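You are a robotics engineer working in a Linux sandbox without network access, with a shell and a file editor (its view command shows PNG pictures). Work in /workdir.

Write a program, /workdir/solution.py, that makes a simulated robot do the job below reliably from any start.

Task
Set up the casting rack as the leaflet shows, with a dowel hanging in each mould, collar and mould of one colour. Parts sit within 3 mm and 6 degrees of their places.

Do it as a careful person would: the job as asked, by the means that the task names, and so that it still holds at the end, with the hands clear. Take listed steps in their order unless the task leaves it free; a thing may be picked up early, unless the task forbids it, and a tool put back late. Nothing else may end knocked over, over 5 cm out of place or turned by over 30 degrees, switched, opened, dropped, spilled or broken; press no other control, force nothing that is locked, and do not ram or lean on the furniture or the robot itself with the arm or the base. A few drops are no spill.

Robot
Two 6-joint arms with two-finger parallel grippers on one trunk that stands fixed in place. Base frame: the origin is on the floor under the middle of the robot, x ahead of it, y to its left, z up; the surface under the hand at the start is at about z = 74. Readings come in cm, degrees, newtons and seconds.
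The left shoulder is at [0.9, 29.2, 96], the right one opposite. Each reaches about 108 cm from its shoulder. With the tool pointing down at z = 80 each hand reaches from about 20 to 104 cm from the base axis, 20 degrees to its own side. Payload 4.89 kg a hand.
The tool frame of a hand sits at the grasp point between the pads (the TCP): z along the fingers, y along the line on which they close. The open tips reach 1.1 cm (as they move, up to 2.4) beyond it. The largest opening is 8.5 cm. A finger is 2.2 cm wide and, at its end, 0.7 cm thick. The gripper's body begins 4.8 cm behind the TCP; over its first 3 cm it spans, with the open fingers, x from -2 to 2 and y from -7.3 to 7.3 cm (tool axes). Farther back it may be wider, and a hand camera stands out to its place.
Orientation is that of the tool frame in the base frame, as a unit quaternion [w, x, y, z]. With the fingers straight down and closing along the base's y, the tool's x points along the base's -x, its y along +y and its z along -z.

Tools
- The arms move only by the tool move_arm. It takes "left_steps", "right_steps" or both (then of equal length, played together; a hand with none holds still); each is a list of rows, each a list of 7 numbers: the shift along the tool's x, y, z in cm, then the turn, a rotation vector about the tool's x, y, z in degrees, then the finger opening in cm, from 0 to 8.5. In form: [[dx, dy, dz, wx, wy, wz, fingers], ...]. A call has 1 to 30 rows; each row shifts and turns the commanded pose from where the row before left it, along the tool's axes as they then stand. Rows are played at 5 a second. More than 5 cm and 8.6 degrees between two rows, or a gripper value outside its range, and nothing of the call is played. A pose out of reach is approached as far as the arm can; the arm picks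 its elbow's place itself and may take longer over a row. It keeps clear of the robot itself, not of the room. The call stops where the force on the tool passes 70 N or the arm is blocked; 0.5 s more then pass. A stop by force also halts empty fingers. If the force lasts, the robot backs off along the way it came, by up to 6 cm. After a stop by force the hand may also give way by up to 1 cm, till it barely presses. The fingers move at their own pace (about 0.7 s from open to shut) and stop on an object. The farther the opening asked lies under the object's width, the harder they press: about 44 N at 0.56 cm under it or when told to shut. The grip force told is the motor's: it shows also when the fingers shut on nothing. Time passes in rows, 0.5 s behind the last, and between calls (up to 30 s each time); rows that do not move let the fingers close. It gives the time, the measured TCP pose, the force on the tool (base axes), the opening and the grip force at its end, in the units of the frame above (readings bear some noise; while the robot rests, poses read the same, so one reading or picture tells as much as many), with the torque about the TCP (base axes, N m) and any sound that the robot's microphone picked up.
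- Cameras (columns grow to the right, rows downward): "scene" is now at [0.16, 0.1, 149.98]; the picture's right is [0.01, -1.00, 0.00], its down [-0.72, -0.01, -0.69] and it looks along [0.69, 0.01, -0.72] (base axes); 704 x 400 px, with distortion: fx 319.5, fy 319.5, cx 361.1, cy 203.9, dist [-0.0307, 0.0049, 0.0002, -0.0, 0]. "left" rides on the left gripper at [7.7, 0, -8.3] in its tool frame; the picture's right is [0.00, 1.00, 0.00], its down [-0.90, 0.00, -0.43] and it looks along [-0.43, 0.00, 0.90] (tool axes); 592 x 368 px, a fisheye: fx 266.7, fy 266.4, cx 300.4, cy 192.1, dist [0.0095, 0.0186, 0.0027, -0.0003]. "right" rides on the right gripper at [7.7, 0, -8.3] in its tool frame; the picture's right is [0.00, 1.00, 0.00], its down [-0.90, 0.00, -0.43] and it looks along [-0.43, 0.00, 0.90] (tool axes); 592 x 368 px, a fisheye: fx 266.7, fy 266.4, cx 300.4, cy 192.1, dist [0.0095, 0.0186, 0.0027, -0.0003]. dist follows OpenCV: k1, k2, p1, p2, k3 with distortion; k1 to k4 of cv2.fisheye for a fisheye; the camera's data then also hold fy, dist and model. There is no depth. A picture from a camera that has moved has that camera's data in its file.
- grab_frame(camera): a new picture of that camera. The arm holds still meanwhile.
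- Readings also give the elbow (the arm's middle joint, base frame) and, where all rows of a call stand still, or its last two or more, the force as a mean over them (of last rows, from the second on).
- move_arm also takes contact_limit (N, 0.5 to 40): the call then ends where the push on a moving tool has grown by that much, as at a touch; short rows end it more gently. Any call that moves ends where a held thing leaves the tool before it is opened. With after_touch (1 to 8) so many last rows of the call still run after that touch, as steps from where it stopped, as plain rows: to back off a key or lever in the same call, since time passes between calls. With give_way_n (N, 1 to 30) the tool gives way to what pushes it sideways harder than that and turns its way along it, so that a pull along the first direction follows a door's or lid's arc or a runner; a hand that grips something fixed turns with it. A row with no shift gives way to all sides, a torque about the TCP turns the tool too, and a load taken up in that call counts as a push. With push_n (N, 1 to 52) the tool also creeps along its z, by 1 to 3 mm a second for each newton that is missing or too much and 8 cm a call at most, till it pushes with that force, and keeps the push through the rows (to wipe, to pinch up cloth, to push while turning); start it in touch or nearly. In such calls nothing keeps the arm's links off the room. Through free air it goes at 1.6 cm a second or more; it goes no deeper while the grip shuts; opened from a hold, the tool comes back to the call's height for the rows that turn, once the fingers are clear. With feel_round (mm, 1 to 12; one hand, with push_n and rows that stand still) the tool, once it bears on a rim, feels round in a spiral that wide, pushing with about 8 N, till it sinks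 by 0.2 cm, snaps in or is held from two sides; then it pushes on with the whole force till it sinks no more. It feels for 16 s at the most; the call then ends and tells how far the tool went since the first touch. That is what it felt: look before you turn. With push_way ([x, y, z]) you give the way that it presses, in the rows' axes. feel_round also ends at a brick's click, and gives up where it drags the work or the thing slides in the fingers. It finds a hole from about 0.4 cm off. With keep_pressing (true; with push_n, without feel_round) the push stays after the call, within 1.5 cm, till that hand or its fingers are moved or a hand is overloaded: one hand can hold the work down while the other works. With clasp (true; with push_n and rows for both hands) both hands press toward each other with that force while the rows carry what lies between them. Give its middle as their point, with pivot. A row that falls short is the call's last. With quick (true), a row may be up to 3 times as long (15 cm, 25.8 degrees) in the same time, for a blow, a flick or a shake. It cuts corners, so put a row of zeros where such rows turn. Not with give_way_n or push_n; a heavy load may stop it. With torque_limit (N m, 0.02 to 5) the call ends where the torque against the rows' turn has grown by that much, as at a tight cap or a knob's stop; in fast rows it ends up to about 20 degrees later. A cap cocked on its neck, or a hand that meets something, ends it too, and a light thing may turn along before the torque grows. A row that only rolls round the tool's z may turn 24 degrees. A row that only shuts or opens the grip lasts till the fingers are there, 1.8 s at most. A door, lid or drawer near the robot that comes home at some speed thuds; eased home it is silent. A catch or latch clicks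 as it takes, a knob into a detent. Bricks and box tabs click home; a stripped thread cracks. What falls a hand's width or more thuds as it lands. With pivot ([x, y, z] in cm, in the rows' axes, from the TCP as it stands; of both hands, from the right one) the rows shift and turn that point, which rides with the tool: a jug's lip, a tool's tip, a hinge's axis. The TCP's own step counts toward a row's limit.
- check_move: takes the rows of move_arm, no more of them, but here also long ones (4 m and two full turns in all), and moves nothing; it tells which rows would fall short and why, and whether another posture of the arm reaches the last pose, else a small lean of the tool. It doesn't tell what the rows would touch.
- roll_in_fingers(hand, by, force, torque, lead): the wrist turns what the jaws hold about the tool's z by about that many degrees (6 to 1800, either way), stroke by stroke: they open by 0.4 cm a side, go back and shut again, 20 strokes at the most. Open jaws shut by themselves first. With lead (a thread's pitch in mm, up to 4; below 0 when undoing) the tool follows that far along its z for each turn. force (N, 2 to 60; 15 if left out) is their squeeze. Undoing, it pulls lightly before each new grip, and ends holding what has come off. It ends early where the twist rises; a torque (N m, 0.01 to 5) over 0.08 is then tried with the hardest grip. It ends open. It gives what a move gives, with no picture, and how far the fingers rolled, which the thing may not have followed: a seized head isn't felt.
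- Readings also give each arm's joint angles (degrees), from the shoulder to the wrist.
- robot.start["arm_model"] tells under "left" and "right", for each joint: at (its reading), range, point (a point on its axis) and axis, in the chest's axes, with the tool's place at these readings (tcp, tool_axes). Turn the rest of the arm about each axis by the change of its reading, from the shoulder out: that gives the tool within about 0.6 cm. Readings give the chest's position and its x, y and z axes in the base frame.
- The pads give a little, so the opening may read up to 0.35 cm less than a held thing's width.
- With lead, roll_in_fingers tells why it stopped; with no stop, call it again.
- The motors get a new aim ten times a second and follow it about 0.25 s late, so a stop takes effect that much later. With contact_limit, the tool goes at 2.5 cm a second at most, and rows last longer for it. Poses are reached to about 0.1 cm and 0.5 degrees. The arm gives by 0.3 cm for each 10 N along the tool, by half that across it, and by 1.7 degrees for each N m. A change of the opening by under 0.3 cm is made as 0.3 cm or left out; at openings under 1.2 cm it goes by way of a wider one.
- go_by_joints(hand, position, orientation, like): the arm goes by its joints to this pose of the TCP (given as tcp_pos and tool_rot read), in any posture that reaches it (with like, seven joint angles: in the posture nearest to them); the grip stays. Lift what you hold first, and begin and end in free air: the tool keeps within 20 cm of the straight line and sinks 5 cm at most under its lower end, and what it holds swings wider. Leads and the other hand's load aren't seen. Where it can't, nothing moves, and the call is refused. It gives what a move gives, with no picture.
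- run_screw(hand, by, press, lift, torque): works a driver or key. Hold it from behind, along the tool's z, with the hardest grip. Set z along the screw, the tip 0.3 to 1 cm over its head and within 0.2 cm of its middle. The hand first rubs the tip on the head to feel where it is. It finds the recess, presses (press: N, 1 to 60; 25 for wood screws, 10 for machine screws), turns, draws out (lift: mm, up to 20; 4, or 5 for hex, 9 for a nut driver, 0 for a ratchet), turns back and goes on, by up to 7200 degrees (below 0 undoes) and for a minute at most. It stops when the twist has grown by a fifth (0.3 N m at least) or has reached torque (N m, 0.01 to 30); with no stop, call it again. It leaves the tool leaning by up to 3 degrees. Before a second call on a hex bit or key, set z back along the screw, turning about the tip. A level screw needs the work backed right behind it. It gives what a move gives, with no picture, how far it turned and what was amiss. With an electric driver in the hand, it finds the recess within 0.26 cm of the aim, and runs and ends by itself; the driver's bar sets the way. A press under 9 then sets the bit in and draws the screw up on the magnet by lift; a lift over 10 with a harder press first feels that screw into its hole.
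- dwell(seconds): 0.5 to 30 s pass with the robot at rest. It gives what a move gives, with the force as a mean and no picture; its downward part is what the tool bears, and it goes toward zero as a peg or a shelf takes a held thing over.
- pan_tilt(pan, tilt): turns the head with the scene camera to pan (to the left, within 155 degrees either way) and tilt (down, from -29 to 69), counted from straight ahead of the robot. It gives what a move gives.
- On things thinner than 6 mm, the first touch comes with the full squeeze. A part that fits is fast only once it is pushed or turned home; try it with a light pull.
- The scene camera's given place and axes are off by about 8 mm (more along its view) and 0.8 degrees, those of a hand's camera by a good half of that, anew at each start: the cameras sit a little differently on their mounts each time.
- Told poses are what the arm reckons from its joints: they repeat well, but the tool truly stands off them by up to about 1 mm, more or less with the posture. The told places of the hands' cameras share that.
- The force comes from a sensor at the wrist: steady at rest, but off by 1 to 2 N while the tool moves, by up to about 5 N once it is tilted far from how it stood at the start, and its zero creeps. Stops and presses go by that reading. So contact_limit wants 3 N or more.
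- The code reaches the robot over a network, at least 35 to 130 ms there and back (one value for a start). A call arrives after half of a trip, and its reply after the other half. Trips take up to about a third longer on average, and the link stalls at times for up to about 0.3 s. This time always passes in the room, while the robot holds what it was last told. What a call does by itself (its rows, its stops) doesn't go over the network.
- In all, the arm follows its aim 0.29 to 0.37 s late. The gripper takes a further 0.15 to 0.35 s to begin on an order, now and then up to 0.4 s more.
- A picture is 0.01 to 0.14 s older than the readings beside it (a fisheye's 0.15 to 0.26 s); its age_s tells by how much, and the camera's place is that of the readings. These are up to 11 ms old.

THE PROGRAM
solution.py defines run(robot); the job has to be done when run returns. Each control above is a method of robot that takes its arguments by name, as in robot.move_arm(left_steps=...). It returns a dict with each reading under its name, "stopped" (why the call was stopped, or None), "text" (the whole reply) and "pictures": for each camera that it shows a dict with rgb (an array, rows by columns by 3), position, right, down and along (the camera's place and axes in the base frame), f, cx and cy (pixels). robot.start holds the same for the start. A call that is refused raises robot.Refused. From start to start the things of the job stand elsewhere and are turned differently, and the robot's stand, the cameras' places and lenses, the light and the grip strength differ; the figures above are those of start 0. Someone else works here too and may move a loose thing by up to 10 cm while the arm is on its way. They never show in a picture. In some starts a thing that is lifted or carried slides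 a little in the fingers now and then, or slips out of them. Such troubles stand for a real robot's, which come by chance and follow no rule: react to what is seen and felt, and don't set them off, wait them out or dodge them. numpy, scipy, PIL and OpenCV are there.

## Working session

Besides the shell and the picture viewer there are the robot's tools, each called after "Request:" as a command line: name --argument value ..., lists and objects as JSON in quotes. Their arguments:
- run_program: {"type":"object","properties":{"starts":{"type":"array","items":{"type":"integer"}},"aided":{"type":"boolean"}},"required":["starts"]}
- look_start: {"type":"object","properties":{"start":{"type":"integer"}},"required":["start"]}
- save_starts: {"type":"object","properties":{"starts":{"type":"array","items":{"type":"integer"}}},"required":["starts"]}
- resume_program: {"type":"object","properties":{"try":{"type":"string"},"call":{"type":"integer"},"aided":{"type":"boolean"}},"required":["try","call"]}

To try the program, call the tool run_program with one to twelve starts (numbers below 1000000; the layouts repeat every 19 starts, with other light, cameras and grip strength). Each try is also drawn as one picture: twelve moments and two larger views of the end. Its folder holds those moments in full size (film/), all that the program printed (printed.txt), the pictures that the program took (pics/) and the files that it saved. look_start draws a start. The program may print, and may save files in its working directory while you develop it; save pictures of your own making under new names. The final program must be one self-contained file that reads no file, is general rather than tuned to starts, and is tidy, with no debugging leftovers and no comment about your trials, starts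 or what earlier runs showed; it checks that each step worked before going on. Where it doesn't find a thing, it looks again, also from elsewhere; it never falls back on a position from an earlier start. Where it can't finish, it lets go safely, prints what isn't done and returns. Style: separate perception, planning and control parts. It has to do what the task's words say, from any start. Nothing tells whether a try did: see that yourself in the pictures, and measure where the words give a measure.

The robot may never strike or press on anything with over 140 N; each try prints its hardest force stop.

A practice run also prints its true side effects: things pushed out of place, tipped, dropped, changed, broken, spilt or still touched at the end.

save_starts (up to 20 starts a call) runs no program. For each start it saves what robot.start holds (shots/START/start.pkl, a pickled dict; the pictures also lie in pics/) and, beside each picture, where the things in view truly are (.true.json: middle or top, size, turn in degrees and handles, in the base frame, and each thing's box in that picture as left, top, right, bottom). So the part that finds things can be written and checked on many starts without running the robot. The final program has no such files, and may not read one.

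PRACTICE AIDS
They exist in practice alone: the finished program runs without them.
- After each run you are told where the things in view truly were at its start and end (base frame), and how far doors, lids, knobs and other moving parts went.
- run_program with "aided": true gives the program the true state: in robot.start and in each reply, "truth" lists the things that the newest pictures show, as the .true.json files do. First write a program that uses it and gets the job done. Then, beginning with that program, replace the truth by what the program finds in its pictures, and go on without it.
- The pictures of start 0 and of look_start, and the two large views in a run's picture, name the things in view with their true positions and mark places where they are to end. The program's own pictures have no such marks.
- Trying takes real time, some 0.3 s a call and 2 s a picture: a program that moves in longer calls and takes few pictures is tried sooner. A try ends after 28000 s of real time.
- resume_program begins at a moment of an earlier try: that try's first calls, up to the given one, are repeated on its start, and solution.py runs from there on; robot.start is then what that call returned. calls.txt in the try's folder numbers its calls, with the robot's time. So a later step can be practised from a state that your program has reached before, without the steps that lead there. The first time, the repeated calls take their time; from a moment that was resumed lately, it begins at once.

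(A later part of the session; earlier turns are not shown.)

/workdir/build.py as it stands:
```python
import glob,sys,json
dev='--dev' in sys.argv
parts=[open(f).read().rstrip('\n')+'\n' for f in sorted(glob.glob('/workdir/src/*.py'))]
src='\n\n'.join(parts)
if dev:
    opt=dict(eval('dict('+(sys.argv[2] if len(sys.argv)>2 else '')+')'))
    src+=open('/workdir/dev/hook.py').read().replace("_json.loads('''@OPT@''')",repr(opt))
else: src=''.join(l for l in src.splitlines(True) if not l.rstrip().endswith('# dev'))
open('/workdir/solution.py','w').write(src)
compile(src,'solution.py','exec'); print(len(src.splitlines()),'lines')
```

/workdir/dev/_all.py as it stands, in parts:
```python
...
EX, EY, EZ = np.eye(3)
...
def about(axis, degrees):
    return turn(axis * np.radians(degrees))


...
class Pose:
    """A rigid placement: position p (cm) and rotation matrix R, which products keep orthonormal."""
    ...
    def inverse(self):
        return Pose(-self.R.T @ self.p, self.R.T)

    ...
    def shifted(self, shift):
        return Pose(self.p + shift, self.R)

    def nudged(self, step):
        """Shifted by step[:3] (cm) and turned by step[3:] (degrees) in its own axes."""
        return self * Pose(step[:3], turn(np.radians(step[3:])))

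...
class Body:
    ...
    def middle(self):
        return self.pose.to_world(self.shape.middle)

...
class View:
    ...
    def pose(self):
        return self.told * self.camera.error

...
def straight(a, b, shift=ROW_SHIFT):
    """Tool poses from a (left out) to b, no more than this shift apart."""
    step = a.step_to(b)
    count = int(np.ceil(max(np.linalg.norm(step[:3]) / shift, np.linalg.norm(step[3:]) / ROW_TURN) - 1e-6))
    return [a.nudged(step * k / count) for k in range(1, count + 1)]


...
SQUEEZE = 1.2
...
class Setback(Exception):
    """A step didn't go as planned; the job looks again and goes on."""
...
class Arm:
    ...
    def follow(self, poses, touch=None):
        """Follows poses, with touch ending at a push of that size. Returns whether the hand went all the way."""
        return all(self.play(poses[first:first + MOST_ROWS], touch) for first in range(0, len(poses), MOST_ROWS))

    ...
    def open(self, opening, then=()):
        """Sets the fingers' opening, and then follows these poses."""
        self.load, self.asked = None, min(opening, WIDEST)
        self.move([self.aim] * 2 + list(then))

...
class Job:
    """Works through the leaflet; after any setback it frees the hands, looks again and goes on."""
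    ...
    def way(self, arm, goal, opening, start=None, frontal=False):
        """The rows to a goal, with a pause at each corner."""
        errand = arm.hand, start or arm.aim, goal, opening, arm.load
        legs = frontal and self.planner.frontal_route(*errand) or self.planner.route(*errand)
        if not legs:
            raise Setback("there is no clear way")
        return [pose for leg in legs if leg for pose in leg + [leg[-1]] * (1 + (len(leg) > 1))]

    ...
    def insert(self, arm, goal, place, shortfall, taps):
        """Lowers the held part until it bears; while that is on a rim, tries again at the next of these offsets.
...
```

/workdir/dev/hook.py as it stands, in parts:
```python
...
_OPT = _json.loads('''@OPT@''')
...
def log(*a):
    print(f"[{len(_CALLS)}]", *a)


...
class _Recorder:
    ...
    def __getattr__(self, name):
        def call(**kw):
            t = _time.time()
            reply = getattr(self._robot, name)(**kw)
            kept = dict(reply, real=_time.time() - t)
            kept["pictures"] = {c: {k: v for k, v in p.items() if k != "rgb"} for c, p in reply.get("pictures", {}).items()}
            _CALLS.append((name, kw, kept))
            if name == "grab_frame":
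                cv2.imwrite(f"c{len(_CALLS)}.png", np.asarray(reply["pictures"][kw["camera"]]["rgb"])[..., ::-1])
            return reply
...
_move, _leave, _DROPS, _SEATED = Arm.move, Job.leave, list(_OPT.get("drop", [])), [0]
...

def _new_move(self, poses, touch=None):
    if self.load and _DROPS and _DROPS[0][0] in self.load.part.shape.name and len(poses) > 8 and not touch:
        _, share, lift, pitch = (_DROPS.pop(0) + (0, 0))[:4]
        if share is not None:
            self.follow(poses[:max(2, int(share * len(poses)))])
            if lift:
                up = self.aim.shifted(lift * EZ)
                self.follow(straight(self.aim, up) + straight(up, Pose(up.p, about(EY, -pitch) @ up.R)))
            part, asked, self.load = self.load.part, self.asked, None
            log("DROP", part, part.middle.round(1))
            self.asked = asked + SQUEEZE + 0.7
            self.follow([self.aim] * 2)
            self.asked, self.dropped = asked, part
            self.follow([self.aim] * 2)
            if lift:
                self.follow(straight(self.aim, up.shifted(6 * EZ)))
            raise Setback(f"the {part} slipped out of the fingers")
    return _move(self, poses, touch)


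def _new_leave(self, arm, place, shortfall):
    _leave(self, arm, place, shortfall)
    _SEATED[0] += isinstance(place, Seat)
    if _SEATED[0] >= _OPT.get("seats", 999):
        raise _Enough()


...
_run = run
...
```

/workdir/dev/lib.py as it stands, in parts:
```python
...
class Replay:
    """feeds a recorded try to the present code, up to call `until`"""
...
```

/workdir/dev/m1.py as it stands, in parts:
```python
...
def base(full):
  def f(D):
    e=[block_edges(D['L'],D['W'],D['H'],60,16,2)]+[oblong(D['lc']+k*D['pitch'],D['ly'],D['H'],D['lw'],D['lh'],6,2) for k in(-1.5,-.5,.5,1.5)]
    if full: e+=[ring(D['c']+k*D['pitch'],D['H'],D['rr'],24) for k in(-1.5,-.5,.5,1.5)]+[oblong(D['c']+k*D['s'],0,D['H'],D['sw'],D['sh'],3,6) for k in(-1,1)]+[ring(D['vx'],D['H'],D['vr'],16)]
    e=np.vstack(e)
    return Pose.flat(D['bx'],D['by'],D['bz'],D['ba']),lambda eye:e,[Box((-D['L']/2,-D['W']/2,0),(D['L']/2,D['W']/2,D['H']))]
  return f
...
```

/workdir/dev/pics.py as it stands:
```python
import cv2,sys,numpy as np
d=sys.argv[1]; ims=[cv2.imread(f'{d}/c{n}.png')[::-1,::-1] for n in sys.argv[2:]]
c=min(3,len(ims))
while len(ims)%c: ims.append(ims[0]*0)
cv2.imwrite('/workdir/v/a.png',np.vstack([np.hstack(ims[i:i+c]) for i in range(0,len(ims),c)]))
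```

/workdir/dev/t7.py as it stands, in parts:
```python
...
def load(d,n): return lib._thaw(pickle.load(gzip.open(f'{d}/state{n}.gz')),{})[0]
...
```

Request:
resume_program --try "021_start30" --call 177

```text
start 30: the program ran to its end; ended at 689 s after 53 calls; force stops 0; side effects: none; picture: runs/023_start30/film.png
truly, at the start (base frame, cm): casting rack base middle [67.0, -3.9, 75.1], turned -92.0 degrees; round spirit level middle [57.6, -45.9, 74.9], turned 82.0 degrees; mould jacket middle [46.9, 1.3, 75.7], turned 140.0 degrees; silicone mould middle [47.4, -35.2, 76.4], turned 40.0 degrees; collared dowel middle [80.0, -40.1, 80.4], turned 106.0 degrees; mould jacket middle [65.4, 35.4, 75.7], turned 44.0 degrees; silicone mould middle [56.0, -27.5, 76.4], turned -40.0 degrees; collared dowel middle [81.3, -44.0, 80.4], turned 106.0 degrees; mould jacket middle [53.0, 26.8, 75.7], turned 95.0 degrees; silicone mould middle [57.9, -39.0, 76.4], turned 45.0 degrees; collared dowel middle [77.8, -31.9, 80.4], turned 106.0 degrees; mould jacket middle [63.9, 21.8, 75.7], turned -94.0 degrees; silicone mould middle [66.1, -40.4, 76.4], turned -100.0 degrees; collared dowel middle [78.7, -36.0, 80.4], turned 106.0 degrees; rack upright middle [57.5, 20.5, 80.0], turned 107.0 degrees; rack upright middle [91.6, 23.4, 80.0], turned 169.0 degrees
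truly, at the end (base frame, cm): casting rack base middle [67.0, -3.9, 75.1], turned -92.0 degrees; round spirit level middle [66.4, -21.8, 76.5], turned 112.0 degrees; mould jacket middle [66.7, -11.8, 77.0], turned 140.0 degrees; silicone mould middle [67.4, 8.6, 77.7], turned 85.0 degrees; collared dowel middle [67.3, 8.7, 83.0], turned 134.0 degrees; mould jacket middle [67.0, -4.9, 77.0], turned 14.0 degrees; silicone mould middle [67.2, 1.7, 77.7], turned -10.0 degrees; collared dowel middle [67.1, 1.9, 83.0], turned 136.0 degrees; mould jacket middle [67.1, 1.8, 77.0], turned 66.0 degrees; silicone mould middle [67.0, -5.0, 77.7], turned 75.0 degrees; collared dowel middle [66.9, -5.0, 83.0], turned 135.0 degrees; mould jacket middle [67.4, 8.6, 77.0], turned -78.0 degrees; silicone mould middle [66.7, -11.8, 77.7], turned -66.0 degrees; collared dowel middle [66.7, -11.7, 83.0], turned 121.0 degrees; rack upright middle [66.5, -17.2, 80.7], turned 88.0 degrees; rack upright middle [67.5, 14.2, 80.7], turned -92.0 degrees

[22]    lowered 0 0 -0.01 [-0.7 -0.5  0.7]
[24]    rack [-0.    0.01  0.  ] -0.01 e0.97 p0.98 n178
[24]    support [-0.03 -0.01  0.  ] e0.98 p0.99 n193
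[24]    verify [ 0.06 -0.07  0.  ] e0.92 p0.85 n58
[24] pink dowel False right 0.2 1.78 [ 78. -32.  86. -60.   0.  -2.] 0.0
[26]    seen [0.04 0.07 0.  ] e0.95 p0.85 n70
[28]    seen [-0.01  0.03  0.  ] e0.92 p0.91 n71
[29]    grip 1.78 1.76 [0.  0.1 0.5]
[32]    band -1.7 0.23
[32]    scores [0.98 0.94 0.9  0.82]
[32]    band 0.1 0.27
[32]    held [ 0.04 -0.3   0.   -1.77 -0.01 -0.01] e0.90 p0.91 n68
[32]    rack [-0.   -0.04  0.  ] -0.05 e0.97 p0.98 n175
[32]    support [ 0.01 -0.01  0.  ] e0.95 p0.99 n196
[32]    error [0.27 0.21 0.07]
[34]    lowered 0 0 -0.02 [-0.7  0.1  1. ]
[36]    rack [0.02 0.03 0.  ] -0.02 e0.98 p0.98 n176
[36]    support [-0.04 -0.    0.  ] e0.98 p0.98 n161
[36]    verify [-0.02 -0.04  0.  ] e0.89 p0.85 n58
[36] teal dowel False right 0.0 1.78 [ 79. -36.  86.   0.   2.   1.] 0.0
[38]    seen [0.15 0.02 0.  ] e0.88 p0.85 n70
[40]    seen [-0.06 -0.03  0.  ] e0.85 p0.85 n71
[41]    grip 1.78 1.76 [0.1 0.4 0.1]
[44]    band -1.3 0.29
[44]    scores [0.91 0.89 0.83 0.85]
[44]    band -0.5 0.29
[44]    held [ 0.23 -0.04  0.   -0.42 -1.19 -0.  ] e0.87 p0.85 n68
[44]    rack [-0.03 -0.02  0.  ] 0.07 e0.96 p0.98 n191
[44]    support [-0.02  0.02  0.  ] e0.96 p0.99 n177
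[44]    error [0.26 0.04 0.11]
[46]    lowered 0 0 -0.04 [-0.1  0.1  0.7]
[48]    rack [-0.02  0.04  0.  ] -0.01 e0.96 p0.98 n189
[48]    support [0.   0.03 0.  ] e0.97 p0.99 n154
[48]    verify [ 0.05 -0.04  0.  ] e0.90 p0.74 n58
[52]    inspect upright [ 0.74  0.96 82.  ] [ 0.05 -0.01  0.  ] 0.0
[52]    inspect upright [ 0.77  0.96 80.  ] [0.09 0.14 0.  ] 0.0
[52]    inspect purple mould [  0.8    0.91 169.  ] [0.04 0.03 0.  ] 0.0
[52]    inspect yellow mould [  0.84   0.75 170.  ] [ 0.04 -0.06  0.  ] 0.0
[52]    inspect pink mould [  0.82   0.99 170.  ] [0.02 0.02 0.  ] 0.0
[52]    inspect yellow dowel [  0.89   0.98 130.  ] [0.08 0.14 0.  ] 0.8
[52]    inspect pink dowel [  0.88   0.98 127.  ] [0.04 0.05 0.  ] 0.8
[52]    inspect teal dowel [  0.89   0.98 130.  ] [ 0.06  0.12 -0.  ] 0.9
[52]    inspect spirit level [ 0.81  0.98 91.  ] [0.05 0.03 0.  ] 0.0
[52]    inspect bar [  0.98   0.99 314.  ] [-0.01  0.03  0.  ] 0.0
[52]    inspect teal mould [  0.81   0.96 169.  ] [ 0.03 -0.03  0.  ] 0.0
[52]    inspect purple dowel [  0.93   0.98 132.  ] [ 0.02  0.1  -0.06] 0.4
The rack is set up.
real time 321 cpu 52 calls 53
```

```bash
cd /workdir; bash dev/q.sh runs/023_start30; head -40 runs/023_start30/printed.txt
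```

```text
== runs/023_start30
[0] purple dowel [56 -42 74] right 4.8 0.6 [77 -18 77 82 12 -6] STOP1 right t: 509.5
Looking again: the right arm was stopped on its way.
[1] purple dowel [52 -26 74] right 5.6 0.6 [77 -18 77 -98 -12 6]
Looking again: the purple dowel isn't where it was.
[11] find [('purple dowel', array([67.4, 8.6, 82.9]), 1)] []
[12] yellow dowel right 0.0 1.78 [81 -44 86 -15 0 -1] held20 [0.2 -0.11 0. -0.76 -0.96 -0.01] e0.90 L-0.01
[24] pink dowel right 0.2 1.78 [78 -32 86 -60 0 -2] held32 [0.04 -0.3 0. -1.77 -0.01 -0.01] e0.90 L-0.02
[36] teal dowel right 0.0 1.78 [79 -36 86 0 2 1] held44 [0.23 -0.04 0. -0.42 -1.19 -0.] e0.87 L-0.04
The rack is set up.

real time 321 cpu 52 calls 53

[0] purple dowel [ 56. -42.  74.] right 4.8 0.6 [ 77. -18.  77.  82.  12.  -6.] 0.0
[1]    stop right t: 509.5
left_tcp_pos: [51.87, 48.05, 103.89]
left_tool_rot: [0.0, -0.003, 1.0, -0.002]
left_force: [0.5, 0.9, [ 0.  -0.2  0.2] [-5.07 25.02 -0.08]
Looking again: the right arm was stopped on its way.
[1] purple dowel [ 52. -26.  74.] right 5.6 0.6 [ 77. -18.  77. -98. -12.   6.] 0.0
Looking again: the purple dowel isn't where it was.
[11]    merit purple dowel 1.36
[11]   find [('purple dowel', array([67.4,  8.6, 82.9]), 1)] []
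[12] yellow dowel False right 0.0 1.78 [ 81. -44.  86. -15.   0.  -1.] 0.0
[14]    seen [-0.1   0.03  0.  ] e0.91 p0.85 n71
[16]    seen [-0.07  0.03  0.  ] e0.92 p0.91 n71
[17]    grip 1.78 1.81 [-0.2  0.1  0.6]
[20]    band -1.3 0.25
[20]    scores [0.98 0.94 0.91 0.86]
[20]    band -0.2 0.26
[20]    held [ 0.2  -0.11  0.   -0.76 -0.96 -0.01] e0.90 p0.85 n70
[20]    rack [0.03 0.02 0.  ] 0.04 e0.97 p0.98 n173
[20]    support [0.02 0.01 0.  ] e0.98 p0.99 n209
[20]    error [0.12 0.01 0.1 ]
[22]    lowered 0 0 -0.01 [-0.7 -0.5  0.7]
[24]    rack [-0.    0.01  0.  ] -0.01 e0.97 p0.98 n178
[24]    support [-0.03 -0.01  0.  ] e0.98 p0.99 n193
[24]    verify [ 0.06 -0.07  0.  ] e0.92 p0.85 n58
[24] pink dowel False right 0.2 1.78 [ 78. -32.  86. -60.   0.  -2.] 0.0
[26]    seen [0.04 0.07 0.  ] e0.95 p0.85 n70
[28]    seen [-0.01  0.03  0.  ] e0.92 p0.91 n71
[29]    grip 1.78 1.76 [0.  0.1 0.5]
[32]    band -1.7 0.23
[32]    scores [0.98 0.94 0.9  0.82]
[32]    band 0.1 0.27
[32]    held [ 0.04 -0.3   0.   -1.77 -0.01 -0.01] e0.90 p0.91 n68
[32]    rack [-0.   -0.04  0.  ] -0.05 e0.97 p0.98 n175
[32]    support [ 0.01 -0.01  0.  ] e0.95 p0.99 n196
[32]    error [0.27 0.21 0.07]
[34]    lowered 0 0 -0.02 [-0.7  0.1  1. ]
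[36]    rack [0.02 0.03 0.  ] -0.02 e0.98 p0.98 n176
[36]    support [-0.04 -0.    0.  ] e0.98 p0.98 n161
[36]    verify [-0.02 -0.04  0.  ] e0.89 p0.85 n58
```

View /workdir/runs/023_start30/film.png

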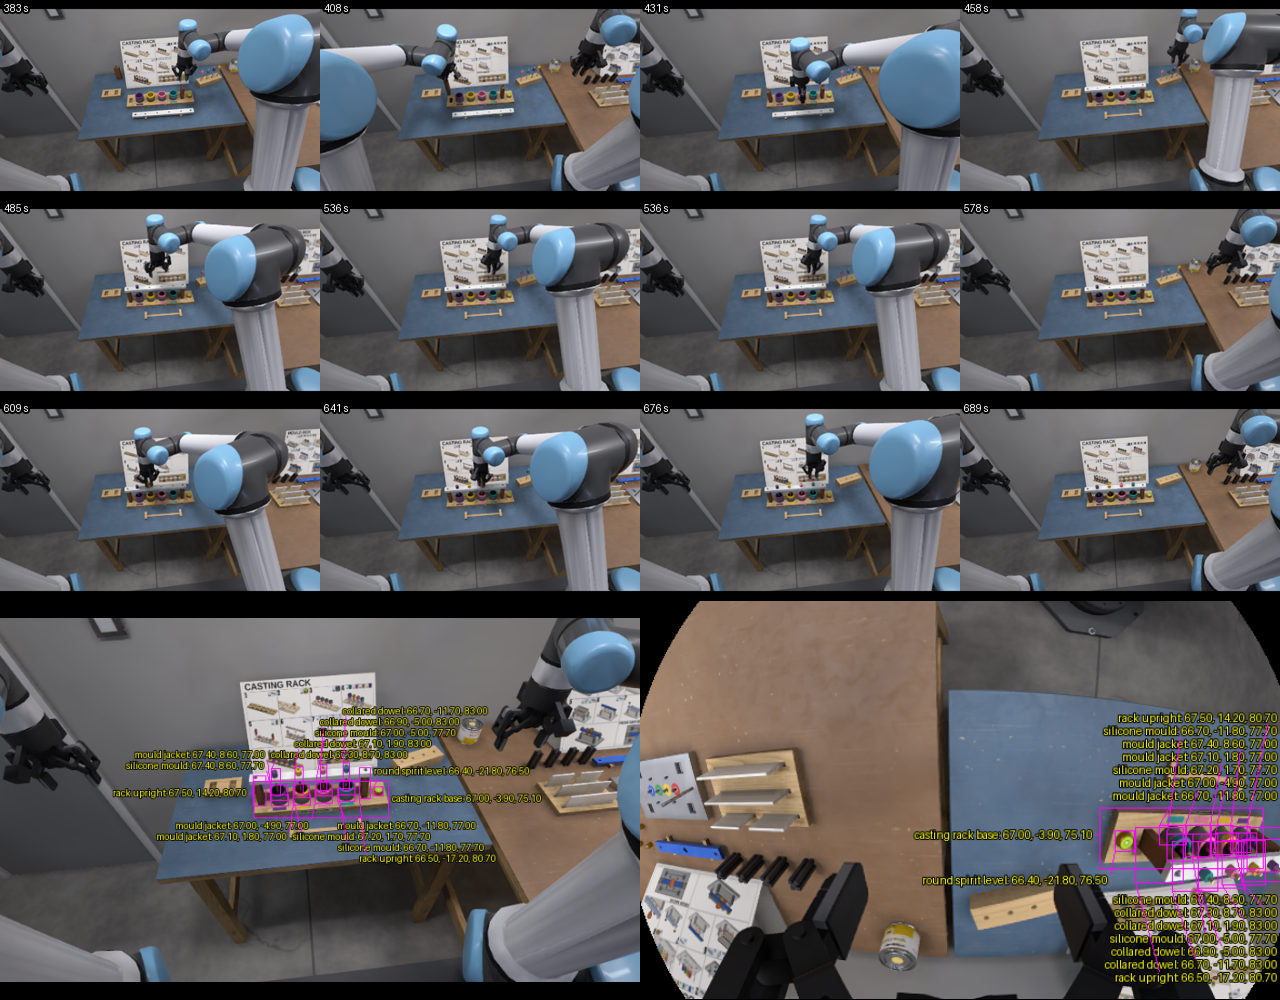

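```bash
cd /workdir; python3 - <<'E'
s=open('dev/hook.py').read()
i=s.index('def _new_move'); j=s.index('def _new_leave')
s=s[:i]+'''_RNG, _ONCE, _JOB, _put = np.random.default_rng(_OPT.get("seed", 0)), set(), [], Job.put


def _new_put(self, arm, place, twist, shortfall=0.0):
    _JOB[:] = [self]
    part = arm.load.part
    if _OPT.get("odds") and isinstance(place, Seat) and not _DROPS:
        key = (part.shape.name, part.colour, id(place))
        if key not in _ONCE and _RNG.random() < _OPT["odds"].get(part.shape.name, 0):
            _DROPS.append((part.shape.name, _RNG.uniform(0.2, 1.0)))
        _ONCE.add(key)
    return _put(self, arm, place, twist, shortfall)


def _new_move(self, poses, touch=None):
    if self.load and _DROPS and _DROPS[0][0] in self.load.part.shape.name and len(poses) > 8 and not touch:
        _, share, lift, pitch = (_DROPS.pop(0) + (0, 0))[:4]
        if share is not None:
            after = [self.aim] * 2
            if isinstance(share, tuple):
                job = _JOB[0]
                _move(self, poses[:7])
                goal = Pose(job.scene.base.pose.p + share[:3], self.aim.R if len(share) < 4 else about(EZ, share[3]) @ self.aim.R)
                goal = goal.shifted(self.aim.p - self.load.part.pose.p if len(share) < 4 else about(EZ, share[3]) @ (self.aim.p - self.load.part.pose.p))
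                _move(self, job.way(self, goal, self.opening))
                self.follow(straight(self.aim, goal, 1.0))
                after = [self.aim] * 2
            else:
                k = max(2, int(share * len(poses)))
                self.follow(poses[:k - 2])
                after = poses[k - 2:k + 2]
            if lift:
                up = self.aim.shifted(lift * EZ)
                self.follow(straight(self.aim, up) + straight(up, Pose(up.p, about(EY, -pitch) @ up.R)))
                after = [self.aim] * 2
            part, asked, self.load = self.load.part, self.asked, None
            log("DROP", part, share if isinstance(share, tuple) else round(share, 2), part.middle.round(1))
            self.asked = asked + SQUEEZE + 0.5
            self.follow(after)
            part.pose = self.aim * (self.aim.inverse() * part.pose)
            self.asked, self.dropped = asked, part
            self.follow([self.aim] * 2)
            if lift:
                self.follow(straight(self.aim, up.shifted(6 * EZ)))
            raise Setback(f"the {part} slipped out of the fingers")
    return _move(self, poses, touch)


Job.put = _new_put
if _OPT.get("odds"):
    MOST_SETBACKS = 45


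'''+s[j:]
s=s.replace('''            part, asked, self.load = self.load.part, self.asked, None
''','''            part, asked, grip, self.load = self.load.part, self.asked, self.load.grip, None
''').replace("part.pose = self.aim * (self.aim.inverse() * part.pose)","part.pose = self.aim * grip.inverse()")
open('dev/hook.py','w').write(s)
E
cp runs/021_start30/state25.gz st/30_state165.gz; sed -n '164,166p' runs/021_start30/calls.txt; python3 build.py --dev "state='/workdir/st/30_state165.gz',drop=[('dowel',(9.5,-6,8.0))],seats=1"
```

```text
164 451.5 s move_arm
165 451.9 s grab_frame
166 458.3 s move_arm
2320 lines
```

Request:
resume_program --try "021_start30" --call 165

```text
start 30: the program ran to its end; ended at 551 s after 29 calls; force stops 0; side effects: none; picture: runs/024_start30/film.png
truly, at the start (base frame, cm): casting rack base middle [67.0, -3.9, 75.1], turned -92.0 degrees; round spirit level middle [57.6, -45.9, 74.9], turned 82.0 degrees; mould jacket middle [46.9, 1.3, 75.7], turned 140.0 degrees; silicone mould middle [47.4, -35.2, 76.4], turned 40.0 degrees; collared dowel middle [80.0, -40.1, 80.4], turned 106.0 degrees; mould jacket middle [65.4, 35.4, 75.7], turned 44.0 degrees; silicone mould middle [56.0, -27.5, 76.4], turned -40.0 degrees; collared dowel middle [81.3, -44.0, 80.4], turned 106.0 degrees; mould jacket middle [53.0, 26.8, 75.7], turned 95.0 degrees; silicone mould middle [57.9, -39.0, 76.4], turned 45.0 degrees; collared dowel middle [77.8, -31.9, 80.4], turned 106.0 degrees; mould jacket middle [63.9, 21.8, 75.7], turned -94.0 degrees; silicone mould middle [66.1, -40.4, 76.4], turned -100.0 degrees; collared dowel middle [78.7, -36.0, 80.4], turned 106.0 degrees; rack upright middle [57.5, 20.5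, 80.0], turned 107.0 degrees; rack upright middle [91.6, 23.4, 80.0], turned 169.0 degrees
truly, at the end (base frame, cm): casting rack base middle [67.0, -3.9, 75.1], turned -92.0 degrees; round spirit level middle [66.4, -21.8, 76.5], turned 112.0 degrees; mould jacket middle [66.7, -11.8, 77.0], turned 140.0 degrees; silicone mould middle [67.4, 8.6, 77.7], turned 85.0 degrees; collared dowel middle [67.4, 8.6, 83.0], turned 130.0 degrees; mould jacket middle [67.0, -5.0, 77.0], turned 14.0 degrees; silicone mould middle [67.2, 1.7, 77.7], turned -10.0 degrees; collared dowel middle [81.3, -44.0, 80.4], turned 106.0 degrees; mould jacket middle [67.1, 1.8, 77.0], turned 66.0 degrees; silicone mould middle [67.0, -5.0, 77.7], turned 75.0 degrees; collared dowel middle [77.8, -31.9, 80.4], turned 106.0 degrees; mould jacket middle [67.4, 8.6, 77.0], turned -78.0 degrees; silicone mould middle [66.7, -11.8, 77.7], turned -66.0 degrees; collared dowel middle [78.7, -36.0, 80.4], turned 106.0 degrees; rack upright middle [66.5, -17.2, 80.7], turned 88.0 degrees; rack upright middle [67.5, 14.2, 80.7], turned -92.0 degrees
[0] purple dowel False right 0.2 1.78 [ 80. -40.  86. -60.  -1.   1.] 0.0
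[2]    seen [-0.01  0.01  0.  ] e0.89 p0.85 n71
[4]    seen [-0.02  0.07  0.  ] e0.93 p0.91 n69
[5]    grip 1.78 1.76 [-0.4  0.1  0.5]
[7] DROP purple dowel (9.5, -6, 8.0) [ 76.5 -10.   87.9]
Looking again: the purple dowel slipped out of the fingers.
[16]    merit purple dowel 1.36
[16]   find [('purple dowel', array([ 76.9, -13.7,  74.6]), 84)] []
[17] purple dowel False right 12.9 1.78 [ 76. -19.  77. -81. -33.  14.] 0.34
[19]    seen [-0.05 -0.01  0.  ] e0.92 p0.96 n71
[21]    seen [0.05 0.02 0.  ] e0.86 p0.97 n95
[22]    grip 1.78 1.76 [0.4 0.5 0.7]
[25]    band 0.3 0.53
[25]    scores [1.   0.98 0.89 0.91]
[25]    band -0.1 0.52
[25]    held [-0.   -0.09 -0.   -0.49 -0.51  0.  ] e0.95 p0.97 n73
[25]    rack [ 0.12 -0.12  0.  ] -0.07 e0.94 p0.98 n83
[25]    support [0.04 0.09 0.  ] e0.93 p0.99 n216
[25]    error [0.22 0.13 0.04]
[27]    lowered 0 0 0.0 [-1.2 -0.2  5.9]
[29]    rack [0.01 0.03 0.  ] -0.04 e0.95 p0.98 n142
[29]    support [ 0.06 -0.04  0.  ] e0.93 p0.99 n170
[29]    verify [ 0.05 -0.09  0.  ] e0.87 p0.97 n65
Stopped: enough
real time 157 cpu 11 calls 29
```

```bash
cd /workdir; python3 - <<'E'
s=open('dev/hook.py').read()
s=s.replace('''    t = _time.time()
    try:
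        _run(''','''    global _RNG
    _RNG = np.random.default_rng(int(abs(sum(robot.start["left_tcp_pos"])) * 100) + _OPT.get("seed", 0))
    t = _time.time()
    try:
        _run(''')
open('dev/hook.py','w').write(s)
E
python3 build.py --dev "odds={'spirit level':.5,'jacket':.3,'mould':.35,'upright':.4,'bar':.4,'dowel':.3}"
```

```text
2322 lines
```

Request:
run_program --starts '[32,33]'

```text
start 32: the program ran to its end; ended at 423 s after 124 calls; force stops 0; side effects: none; picture: runs/025_start32/film.png
truly, at the start (base frame, cm): casting rack base middle [70.9, 6.3, 75.1], turned -88.0 degrees; round spirit level middle [84.7, -33.6, 74.9], turned 67.0 degrees; mould jacket middle [59.4, 25.1, 75.7], turned -35.0 degrees; silicone mould middle [54.4, -16.6, 76.4], turned 109.0 degrees; collared dowel middle [73.2, -31.0, 80.4], turned 76.0 degrees; mould jacket middle [85.5, 36.5, 75.7], turned 98.0 degrees; silicone mould middle [54.5, -34.5, 76.4], turned 21.0 degrees; collared dowel middle [72.4, -34.9, 80.4], turned 76.0 degrees; mould jacket middle [66.0, 46.2, 75.7], turned 27.0 degrees; silicone mould middle [88.2, -26.2, 76.4], turned -121.0 degrees; collared dowel middle [75.3, -22.7, 80.4], turned 76.0 degrees; mould jacket middle [56.3, 39.7, 75.7], turned -98.0 degrees; silicone mould middle [64.8, -21.9, 76.4], turned 81.0 degrees; collared dowel middle [74.0, -26.7, 80.4], turned 76.0 degrees; rack upright middle [58.9, 32.7, 80.0], turned 142.0 degrees; rack upright middle [90.9, 30.8, 80.0], turned -72.0 degrees
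truly, at the end (base frame, cm): casting rack base middle [70.9, 6.3, 75.1], turned -88.0 degrees; round spirit level middle [97.6, -20.3, 75.4], turned 163.0 degrees; mould jacket middle [59.4, 25.1, 75.7], turned -35.0 degrees; silicone mould middle [54.4, -16.6, 76.4], turned 109.0 degrees; collared dowel middle [73.2, -30.8, 80.4], turned 76.0 degrees; mould jacket middle [85.5, 36.5, 75.7], turned 98.0 degrees; silicone mould middle [54.5, -34.5, 76.4], turned 21.0 degrees; collared dowel middle [72.4, -34.9, 80.4], turned 76.0 degrees; mould jacket middle [66.0, 46.2, 75.7], turned 27.0 degrees; silicone mould middle [88.2, -26.2, 76.4], turned -121.0 degrees; collared dowel middle [75.0, -22.7, 80.4], turned 76.0 degrees; mould jacket middle [56.3, 39.7, 75.7], turned -98.0 degrees; silicone mould middle [64.8, -21.9, 76.4], turned 81.0 degrees; collared dowel middle [74.0, -26.7, 80.4], turned 76.0 degrees; rack upright middle [58.9, 32.7, 80.0], turned 142.0 degrees; rack upright middle [90.9, 30.8, 80.0], turned -72.0 degrees
[26]    merit upright 1.48
[26]    merit upright 1.48
[26]    merit purple mould 1.5
[26]    merit yellow mould 1.57
[26]    merit pink mould 1.56
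[26]    merit teal mould 1.54
[26]    merit purple dowel 1.54
[26]    merit yellow dowel 1.51
[26]    merit pink dowel 1.52
[26]    merit teal dowel 1.52
[26]    merit jacket 1.51
[26]    merit jacket 1.48
[26]    merit jacket 1.41
[26]    merit jacket 1.37
[26]    merit spirit level 1.46
[26]    merit bar 1.57
[26] survey [70.87  6.32 74.  ] -87.42 ['purple', 'yellow', 'pink', 'teal'] []
[26] spirit level False right 0.1 2.8 [ 85. -34.  77.  30.  -0.   0.] 0.0
[28]    seen [-0.04  0.07  0.  ] e0.69 p0.96 n71
[30]    seen [0.02 0.05 0.  ] e0.80 p0.96 n71
[31]    grip 2.8 2.75 [0.1 0.4 0.7]
[32]    stop right stopped in row 19 (right hand): the held thing left the tool; the commanded pose is now the measured one [0.1 0.1 0. ] [ 2.41 -4.16  1.04]
Looking again: the spirit level slipped out of the fingers.
[38]   find [('bar', array([48.5, 15.6, 74.7]), 1)] ['spirit level']
[45]   find [('bar', array([48.5, 15.6, 74.7]), 1)] ['spirit level']
[52]   find [('bar', array([48.5, 15.6, 74.7]), 1)] ['spirit level']
[61]   find [('bar', array([48.5, 15.6, 74.7]), 1)] ['spirit level']
[69]   find [('bar', array([48.5, 15.6, 74.7]), 1)] ['spirit level']
[77]   find [('bar', array([48.5, 15.6, 74.7]), 1)] ['spirit level']
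Looking again: no way was found to bring the spirit level to its place.
[84]   find [('bar', array([48.5, 15.6, 74.7]), 1)] ['spirit level']
[91]   find [('bar', array([48.5, 15.6, 74.7]), 1)] ['spirit level']
[98]   find [('bar', array([48.5, 15.6, 74.7]), 1)] ['spirit level']
[107]   find [('bar', array([48.5, 15.6, 74.7]), 1)] ['spirit level']
[115]   find [('bar', array([48.5, 15.6, 74.7]), 1)] ['spirit level']
[123]   find [('bar', array([48.5, 15.6, 74.7]), 1)] ['spirit level']
Stopped: no way was found to bring the spirit level to its place.
Not done: spirit level, jacket, jacket, jacket, jacket, purple mould, yellow mould, pink mould, teal mould, upright, upright, bar, purple dowel, yellow dowel, pink dowel, teal dowel.
real time 454 cpu 53 calls 124

start 33: the program ran to its end; ended at 553 s after 180 calls; force stops 0; side effects: cr jacket3 on the floor; picture: runs/025_start33/film.png
truly, at the start (base frame, cm): casting rack base middle [78.3, 6.2, 75.1], turned -92.0 degrees; round spirit level middle [82.0, -32.7, 74.9], turned 64.0 degrees; mould jacket middle [64.0, 45.4, 75.7], turned -175.0 degrees; silicone mould middle [62.0, -11.7, 76.4], turned 106.0 degrees; collared dowel middle [89.5, -29.5, 80.4], turned 84.0 degrees; mould jacket middle [59.6, 34.0, 75.7], turned -76.0 degrees; silicone mould middle [65.1, -23.0, 76.4], turned -114.0 degrees; collared dowel middle [89.2, -33.5, 80.4], turned 84.0 degrees; mould jacket middle [74.1, 39.5, 75.7], turned 103.0 degrees; silicone mould middle [78.2, -22.6, 76.4], turned -169.0 degrees; collared dowel middle [90.6, -21.0, 80.4], turned 84.0 degrees; mould jacket middle [84.8, 48.1, 75.7], turned 126.0 degrees; silicone mould middle [74.3, -30.4, 76.4], turned 124.0 degrees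; collared dowel middle [89.8, -25.1, 80.4], turned 84.0 degrees; rack upright middle [59.7, 22.4, 80.0], turned -86.0 degrees; rack upright middle [100.3, 36.3, 80.0], turned 168.0 degrees
truly, at the end (base frame, cm): casting rack base middle [78.3, 6.2, 75.1], turned -92.0 degrees; round spirit level middle [77.7, -11.7, 76.5], turned 76.0 degrees; mould jacket middle [78.5, 12.0, 77.0], turned 155.0 degrees; silicone mould middle [62.0, -11.7, 76.4], turned 106.0 degrees; collared dowel middle [89.5, -29.5, 80.4], turned 84.0 degrees; mould jacket middle [78.3, 5.1, 77.0], turned -106.0 degrees; silicone mould middle [65.1, -23.0, 76.4], turned -114.0 degrees; collared dowel middle [89.2, -33.5, 80.4], turned 84.0 degrees; mould jacket middle [78.1, -1.6, 77.0], turned 73.0 degrees; silicone mould middle [78.2, -22.6, 76.4], turned -169.0 degrees; collared dowel middle [90.6, -21.0, 80.4], turned 84.0 degrees; mould jacket middle [81.0, 104.5, 2.5], turned 179.0 degrees; silicone mould middle [74.3, -30.4, 76.4], turned 124.0 degrees; collared dowel middle [89.8, -25.1, 80.4], turned 84.0 degrees; rack upright middle [59.7, 22.4, 80.0], turned -86.0 degrees; rack upright middle [100.3, 36.3, 80.0], turned 168.0 degrees
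   0.  ] e0.92 p0.95 n102
[68]    seen [-0.05  0.02  0.  ] e0.90 p0.79 n102
[69]    grip 4.95 4.93 [-0.2 -0.4  1.3]
[71]    scores [0.93 0.89 0.82 0.82]
[71]    held [ 0.   -0.01  0.   -0.21  0.07  0.  ] e0.86 p0.98 n89
[71]    rack [0.08 0.04 0.  ] 0.0 e0.97 p0.98 n156
[71]    error [0.13 0.14 3.93]
[72]    lowered 0 0 0.02 [ 0.5 -0.1  0.8]
[74]    rack [-0.02 -0.    0.  ] 0.04 e0.97 p0.99 n152
[74]    verify [-0.06 -0.08  0.  ] e0.87 p0.93 n82
[74] jacket False left 0.1 4.95 [ 64.  45.  78. -30.  -0.   0.] 0.0
[76]    seen [0.03 0.   0.  ] e0.93 p0.95 n102
[78]    seen [-0.07 -0.    0.  ] e0.93 p0.82 n102
[80]    grip 4.95 4.99 [ 0.2 -0.3  1. ]
[82]    scores [0.87 0.89 0.86 0.85]
[82]    held [-0.02 -0.03  0.    0.44  0.95  0.  ] e0.84 p0.98 n91
[82]    rack [0.   0.01 0.  ] -0.02 e0.96 p0.98 n137
[82]    error [0.05 0.17 0.08]
[83]    lowered 0 0 0.06 [ 0.2 -0.5  0.6]
[85]    rack [ 0.01 -0.    0.  ] 0.03 e0.96 p0.99 n160
[85]    verify [-0.    0.02  0.  ] e0.88 p0.93 n82
[85] jacket False left 0.2 4.95 [ 85.  48.  78. -45.  -0.   0.] 0.0
[87]    seen [-0.04  0.06  0.  ] e0.94 p0.92 n102
[89]    seen [-0.  0.  0.] e0.95 p0.98 n102
[91]    grip 4.95 4.99 [-0.2 -0.2  0.7]
[92] DROP jacket 0.48 [84.7 48.2 82. ]
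Looking again: the jacket slipped out of the fingers.
[101]   find [('spirit level', array([ 77.8, -11.7,  76.5]), 0)] ['jacket']
[107]   find [('spirit level', array([ 77.8, -11.7,  76.5]), 0)] ['jacket']
[113]   find [('spirit level', array([ 77.8, -11.7,  76.5]), 0)] ['jacket']
[121]   find [('spirit level', array([ 77.8, -11.7,  76.5]), 0)] ['jacket']
[128]   find [('spirit level', array([ 77.8, -11.7,  76.5]), 0)] ['jacket']
[137]   find [('spirit level', array([ 77.8, -11.7,  76.5]), 0)] ['jacket']
Looking again: no way was found to bring the jacket to its place.
[143]   find [('spirit level', array([ 77.8, -11.7,  76.5]), 0)] ['jacket']
[149]   find [('spirit level', array([ 77.8, -11.7,  76.5]), 0)] ['jacket']
[155]   find [('spirit level', array([ 77.8, -11.7,  76.5]), 0)] ['jacket']
[163]   find [('spirit level', array([ 77.8, -11.7,  76.5]), 0)] ['jacket']
[170]   find [('spirit level', array([ 77.8, -11.7,  76.5]), 0)] ['jacket']
[179]   find [('spirit level', array([ 77.8, -11.7,  76.5]), 0)] ['jacket']
Stopped: no way was found to bring the jacket to its place.
Not done: jacket, purple mould, yellow mould, pink mould, teal mould, upright, upright, bar, purple dowel, yellow dowel, pink dowel, teal dowel.
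real time 648 cpu 67 calls 180
```

```bash
cd /workdir; python3 - <<'E'
import sys; sys.path.insert(0,'dev')
from lib import *
for d,n in (('runs/025_start32',32),('runs/025_start33',92),('runs/025_start33',93)):
    rp=Replay(d); nm,kw,r=rp.calls[n-1]; h='right' if 'right_steps' in kw else 'left'; pr=rp.calls[n-2][2]
    w,x,y,z=pr[h+'_tool_rot']; T=Pose(pr[h+'_tcp_pos'],Rotation.from_quat([x,y,z,w]).as_matrix()); out=[]
    for row in kw[h+'_steps']: T=T.nudged(np.array(row[:6])); out.append('(%.0f,%.0f,%.1f)'%tuple(T.p))
    print(d,n,pr['t'],r['t'],r['stopped'],r[h+'_tcp_pos'],r[h+'_grip_width']); print(' '.join(out)); print(r['text'][-300:])
E
rm -f v/a.png; python3 dev/pics.py runs/025_start32 34 36 38 41 43 45
```

```text
runs/025_start32 32 77.0 81.5 stopped in row 19 (right hand): the held thing left the tool; the commanded pose is now the measured one [74.07, -15.84, 91.41] 1.61
(85,-34,77.7) (85,-34,78.2) (85,-34,78.7) (85,-34,79.2) (85,-34,81.6) (85,-34,84.0) (85,-34,86.5) (85,-34,88.9) (85,-34,91.4) (85,-34,91.4) (85,-34,91.4) (83,-31,91.4) (82,-29,91.4) (80,-26,91.4) (79,-24,91.4) (77,-21,91.4) (76,-19,91.4) (75,-17,91.4) (73,-14,91.4) (72,-12,91.4) (72,-12,91.4) (72,-12,91.4) (72,-12,90.9) (72,-12,90.4)
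rn about the tool's z of: [200.0, -140.0]
chest position: [-0.01, 0.02, 96.0]
chest axes: [[1.0, 0.0001, 0.0], [-0.0001, 1.0, -0.0001], [0.0, 0.0001, 1.0]]
head pan, tilt: [6.2, 47.2]
heard: thud
stopped in row 19 (right hand): the held thing left the tool; the commanded pose is now the measured one
runs/025_start33 92 241.6 244.0 None [84.58, 48.22, 83.76] 4.99
(85,48,78.1) (85,48,78.6) (85,48,79.1) (85,48,79.6) (85,48,81.7) (85,48,83.8) (85,48,83.8) (85,48,83.8)
rce: 0.1
right_joint angles: [-24.0, -4.2, 0.0, 108.8, 104.3, 90.3, -24.2]
right_elbow: [3.41, -40.1, 138.4]
left joints allow a turn about the tool's z of: [110.0, -230.0]
chest position: [-0.02, 0.01, 96.0]
chest axes: [[1.0, 0.0, 0.0], [0.0, 1.0, 0.0], [0.0, 0.0, 1.0]]
head pan, tilt: [2.6, 44.6]
runs/025_start33 93 244.0 245.5 None [82.14, 36.49, 83.79] 5.49
(84,45,83.8) (83,42,83.8) (83,39,83.8) (82,36,83.8)
2
right_joint angles: [-24.0, -4.2, 0.0, 108.8, 104.3, 90.3, -24.2]
right_elbow: [3.41, -40.1, 138.4]
left joints allow a turn about the tool's z of: [110.0, -230.0]
chest position: [-0.02, 0.01, 96.0]
chest axes: [[1.0, -0.0001, 0.0], [0.0001, 1.0, 0.0], [0.0, 0.0, 1.0]]
head pan, tilt: [2.6, 44.6][ WARN:0@0.018] global loadsave.cpp:275 findDecoder imread_('runs/025_start32/c41.png'): can't open/read file: check file path/integrity
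Traceback (most recent call last):
  File "/workdir/dev/pics.py", line 2, in <module>
    d=sys.argv[1]; ims=[cv2.imread(f'{d}/c{n}.png')[::-1,::-1] for n in sys.argv[2:]]
                        ~~~~~~~~~~~~~~~~~~~~~~~~~~~^^^^^^^^^^^
TypeError: 'NoneType' object is not subscriptable
```

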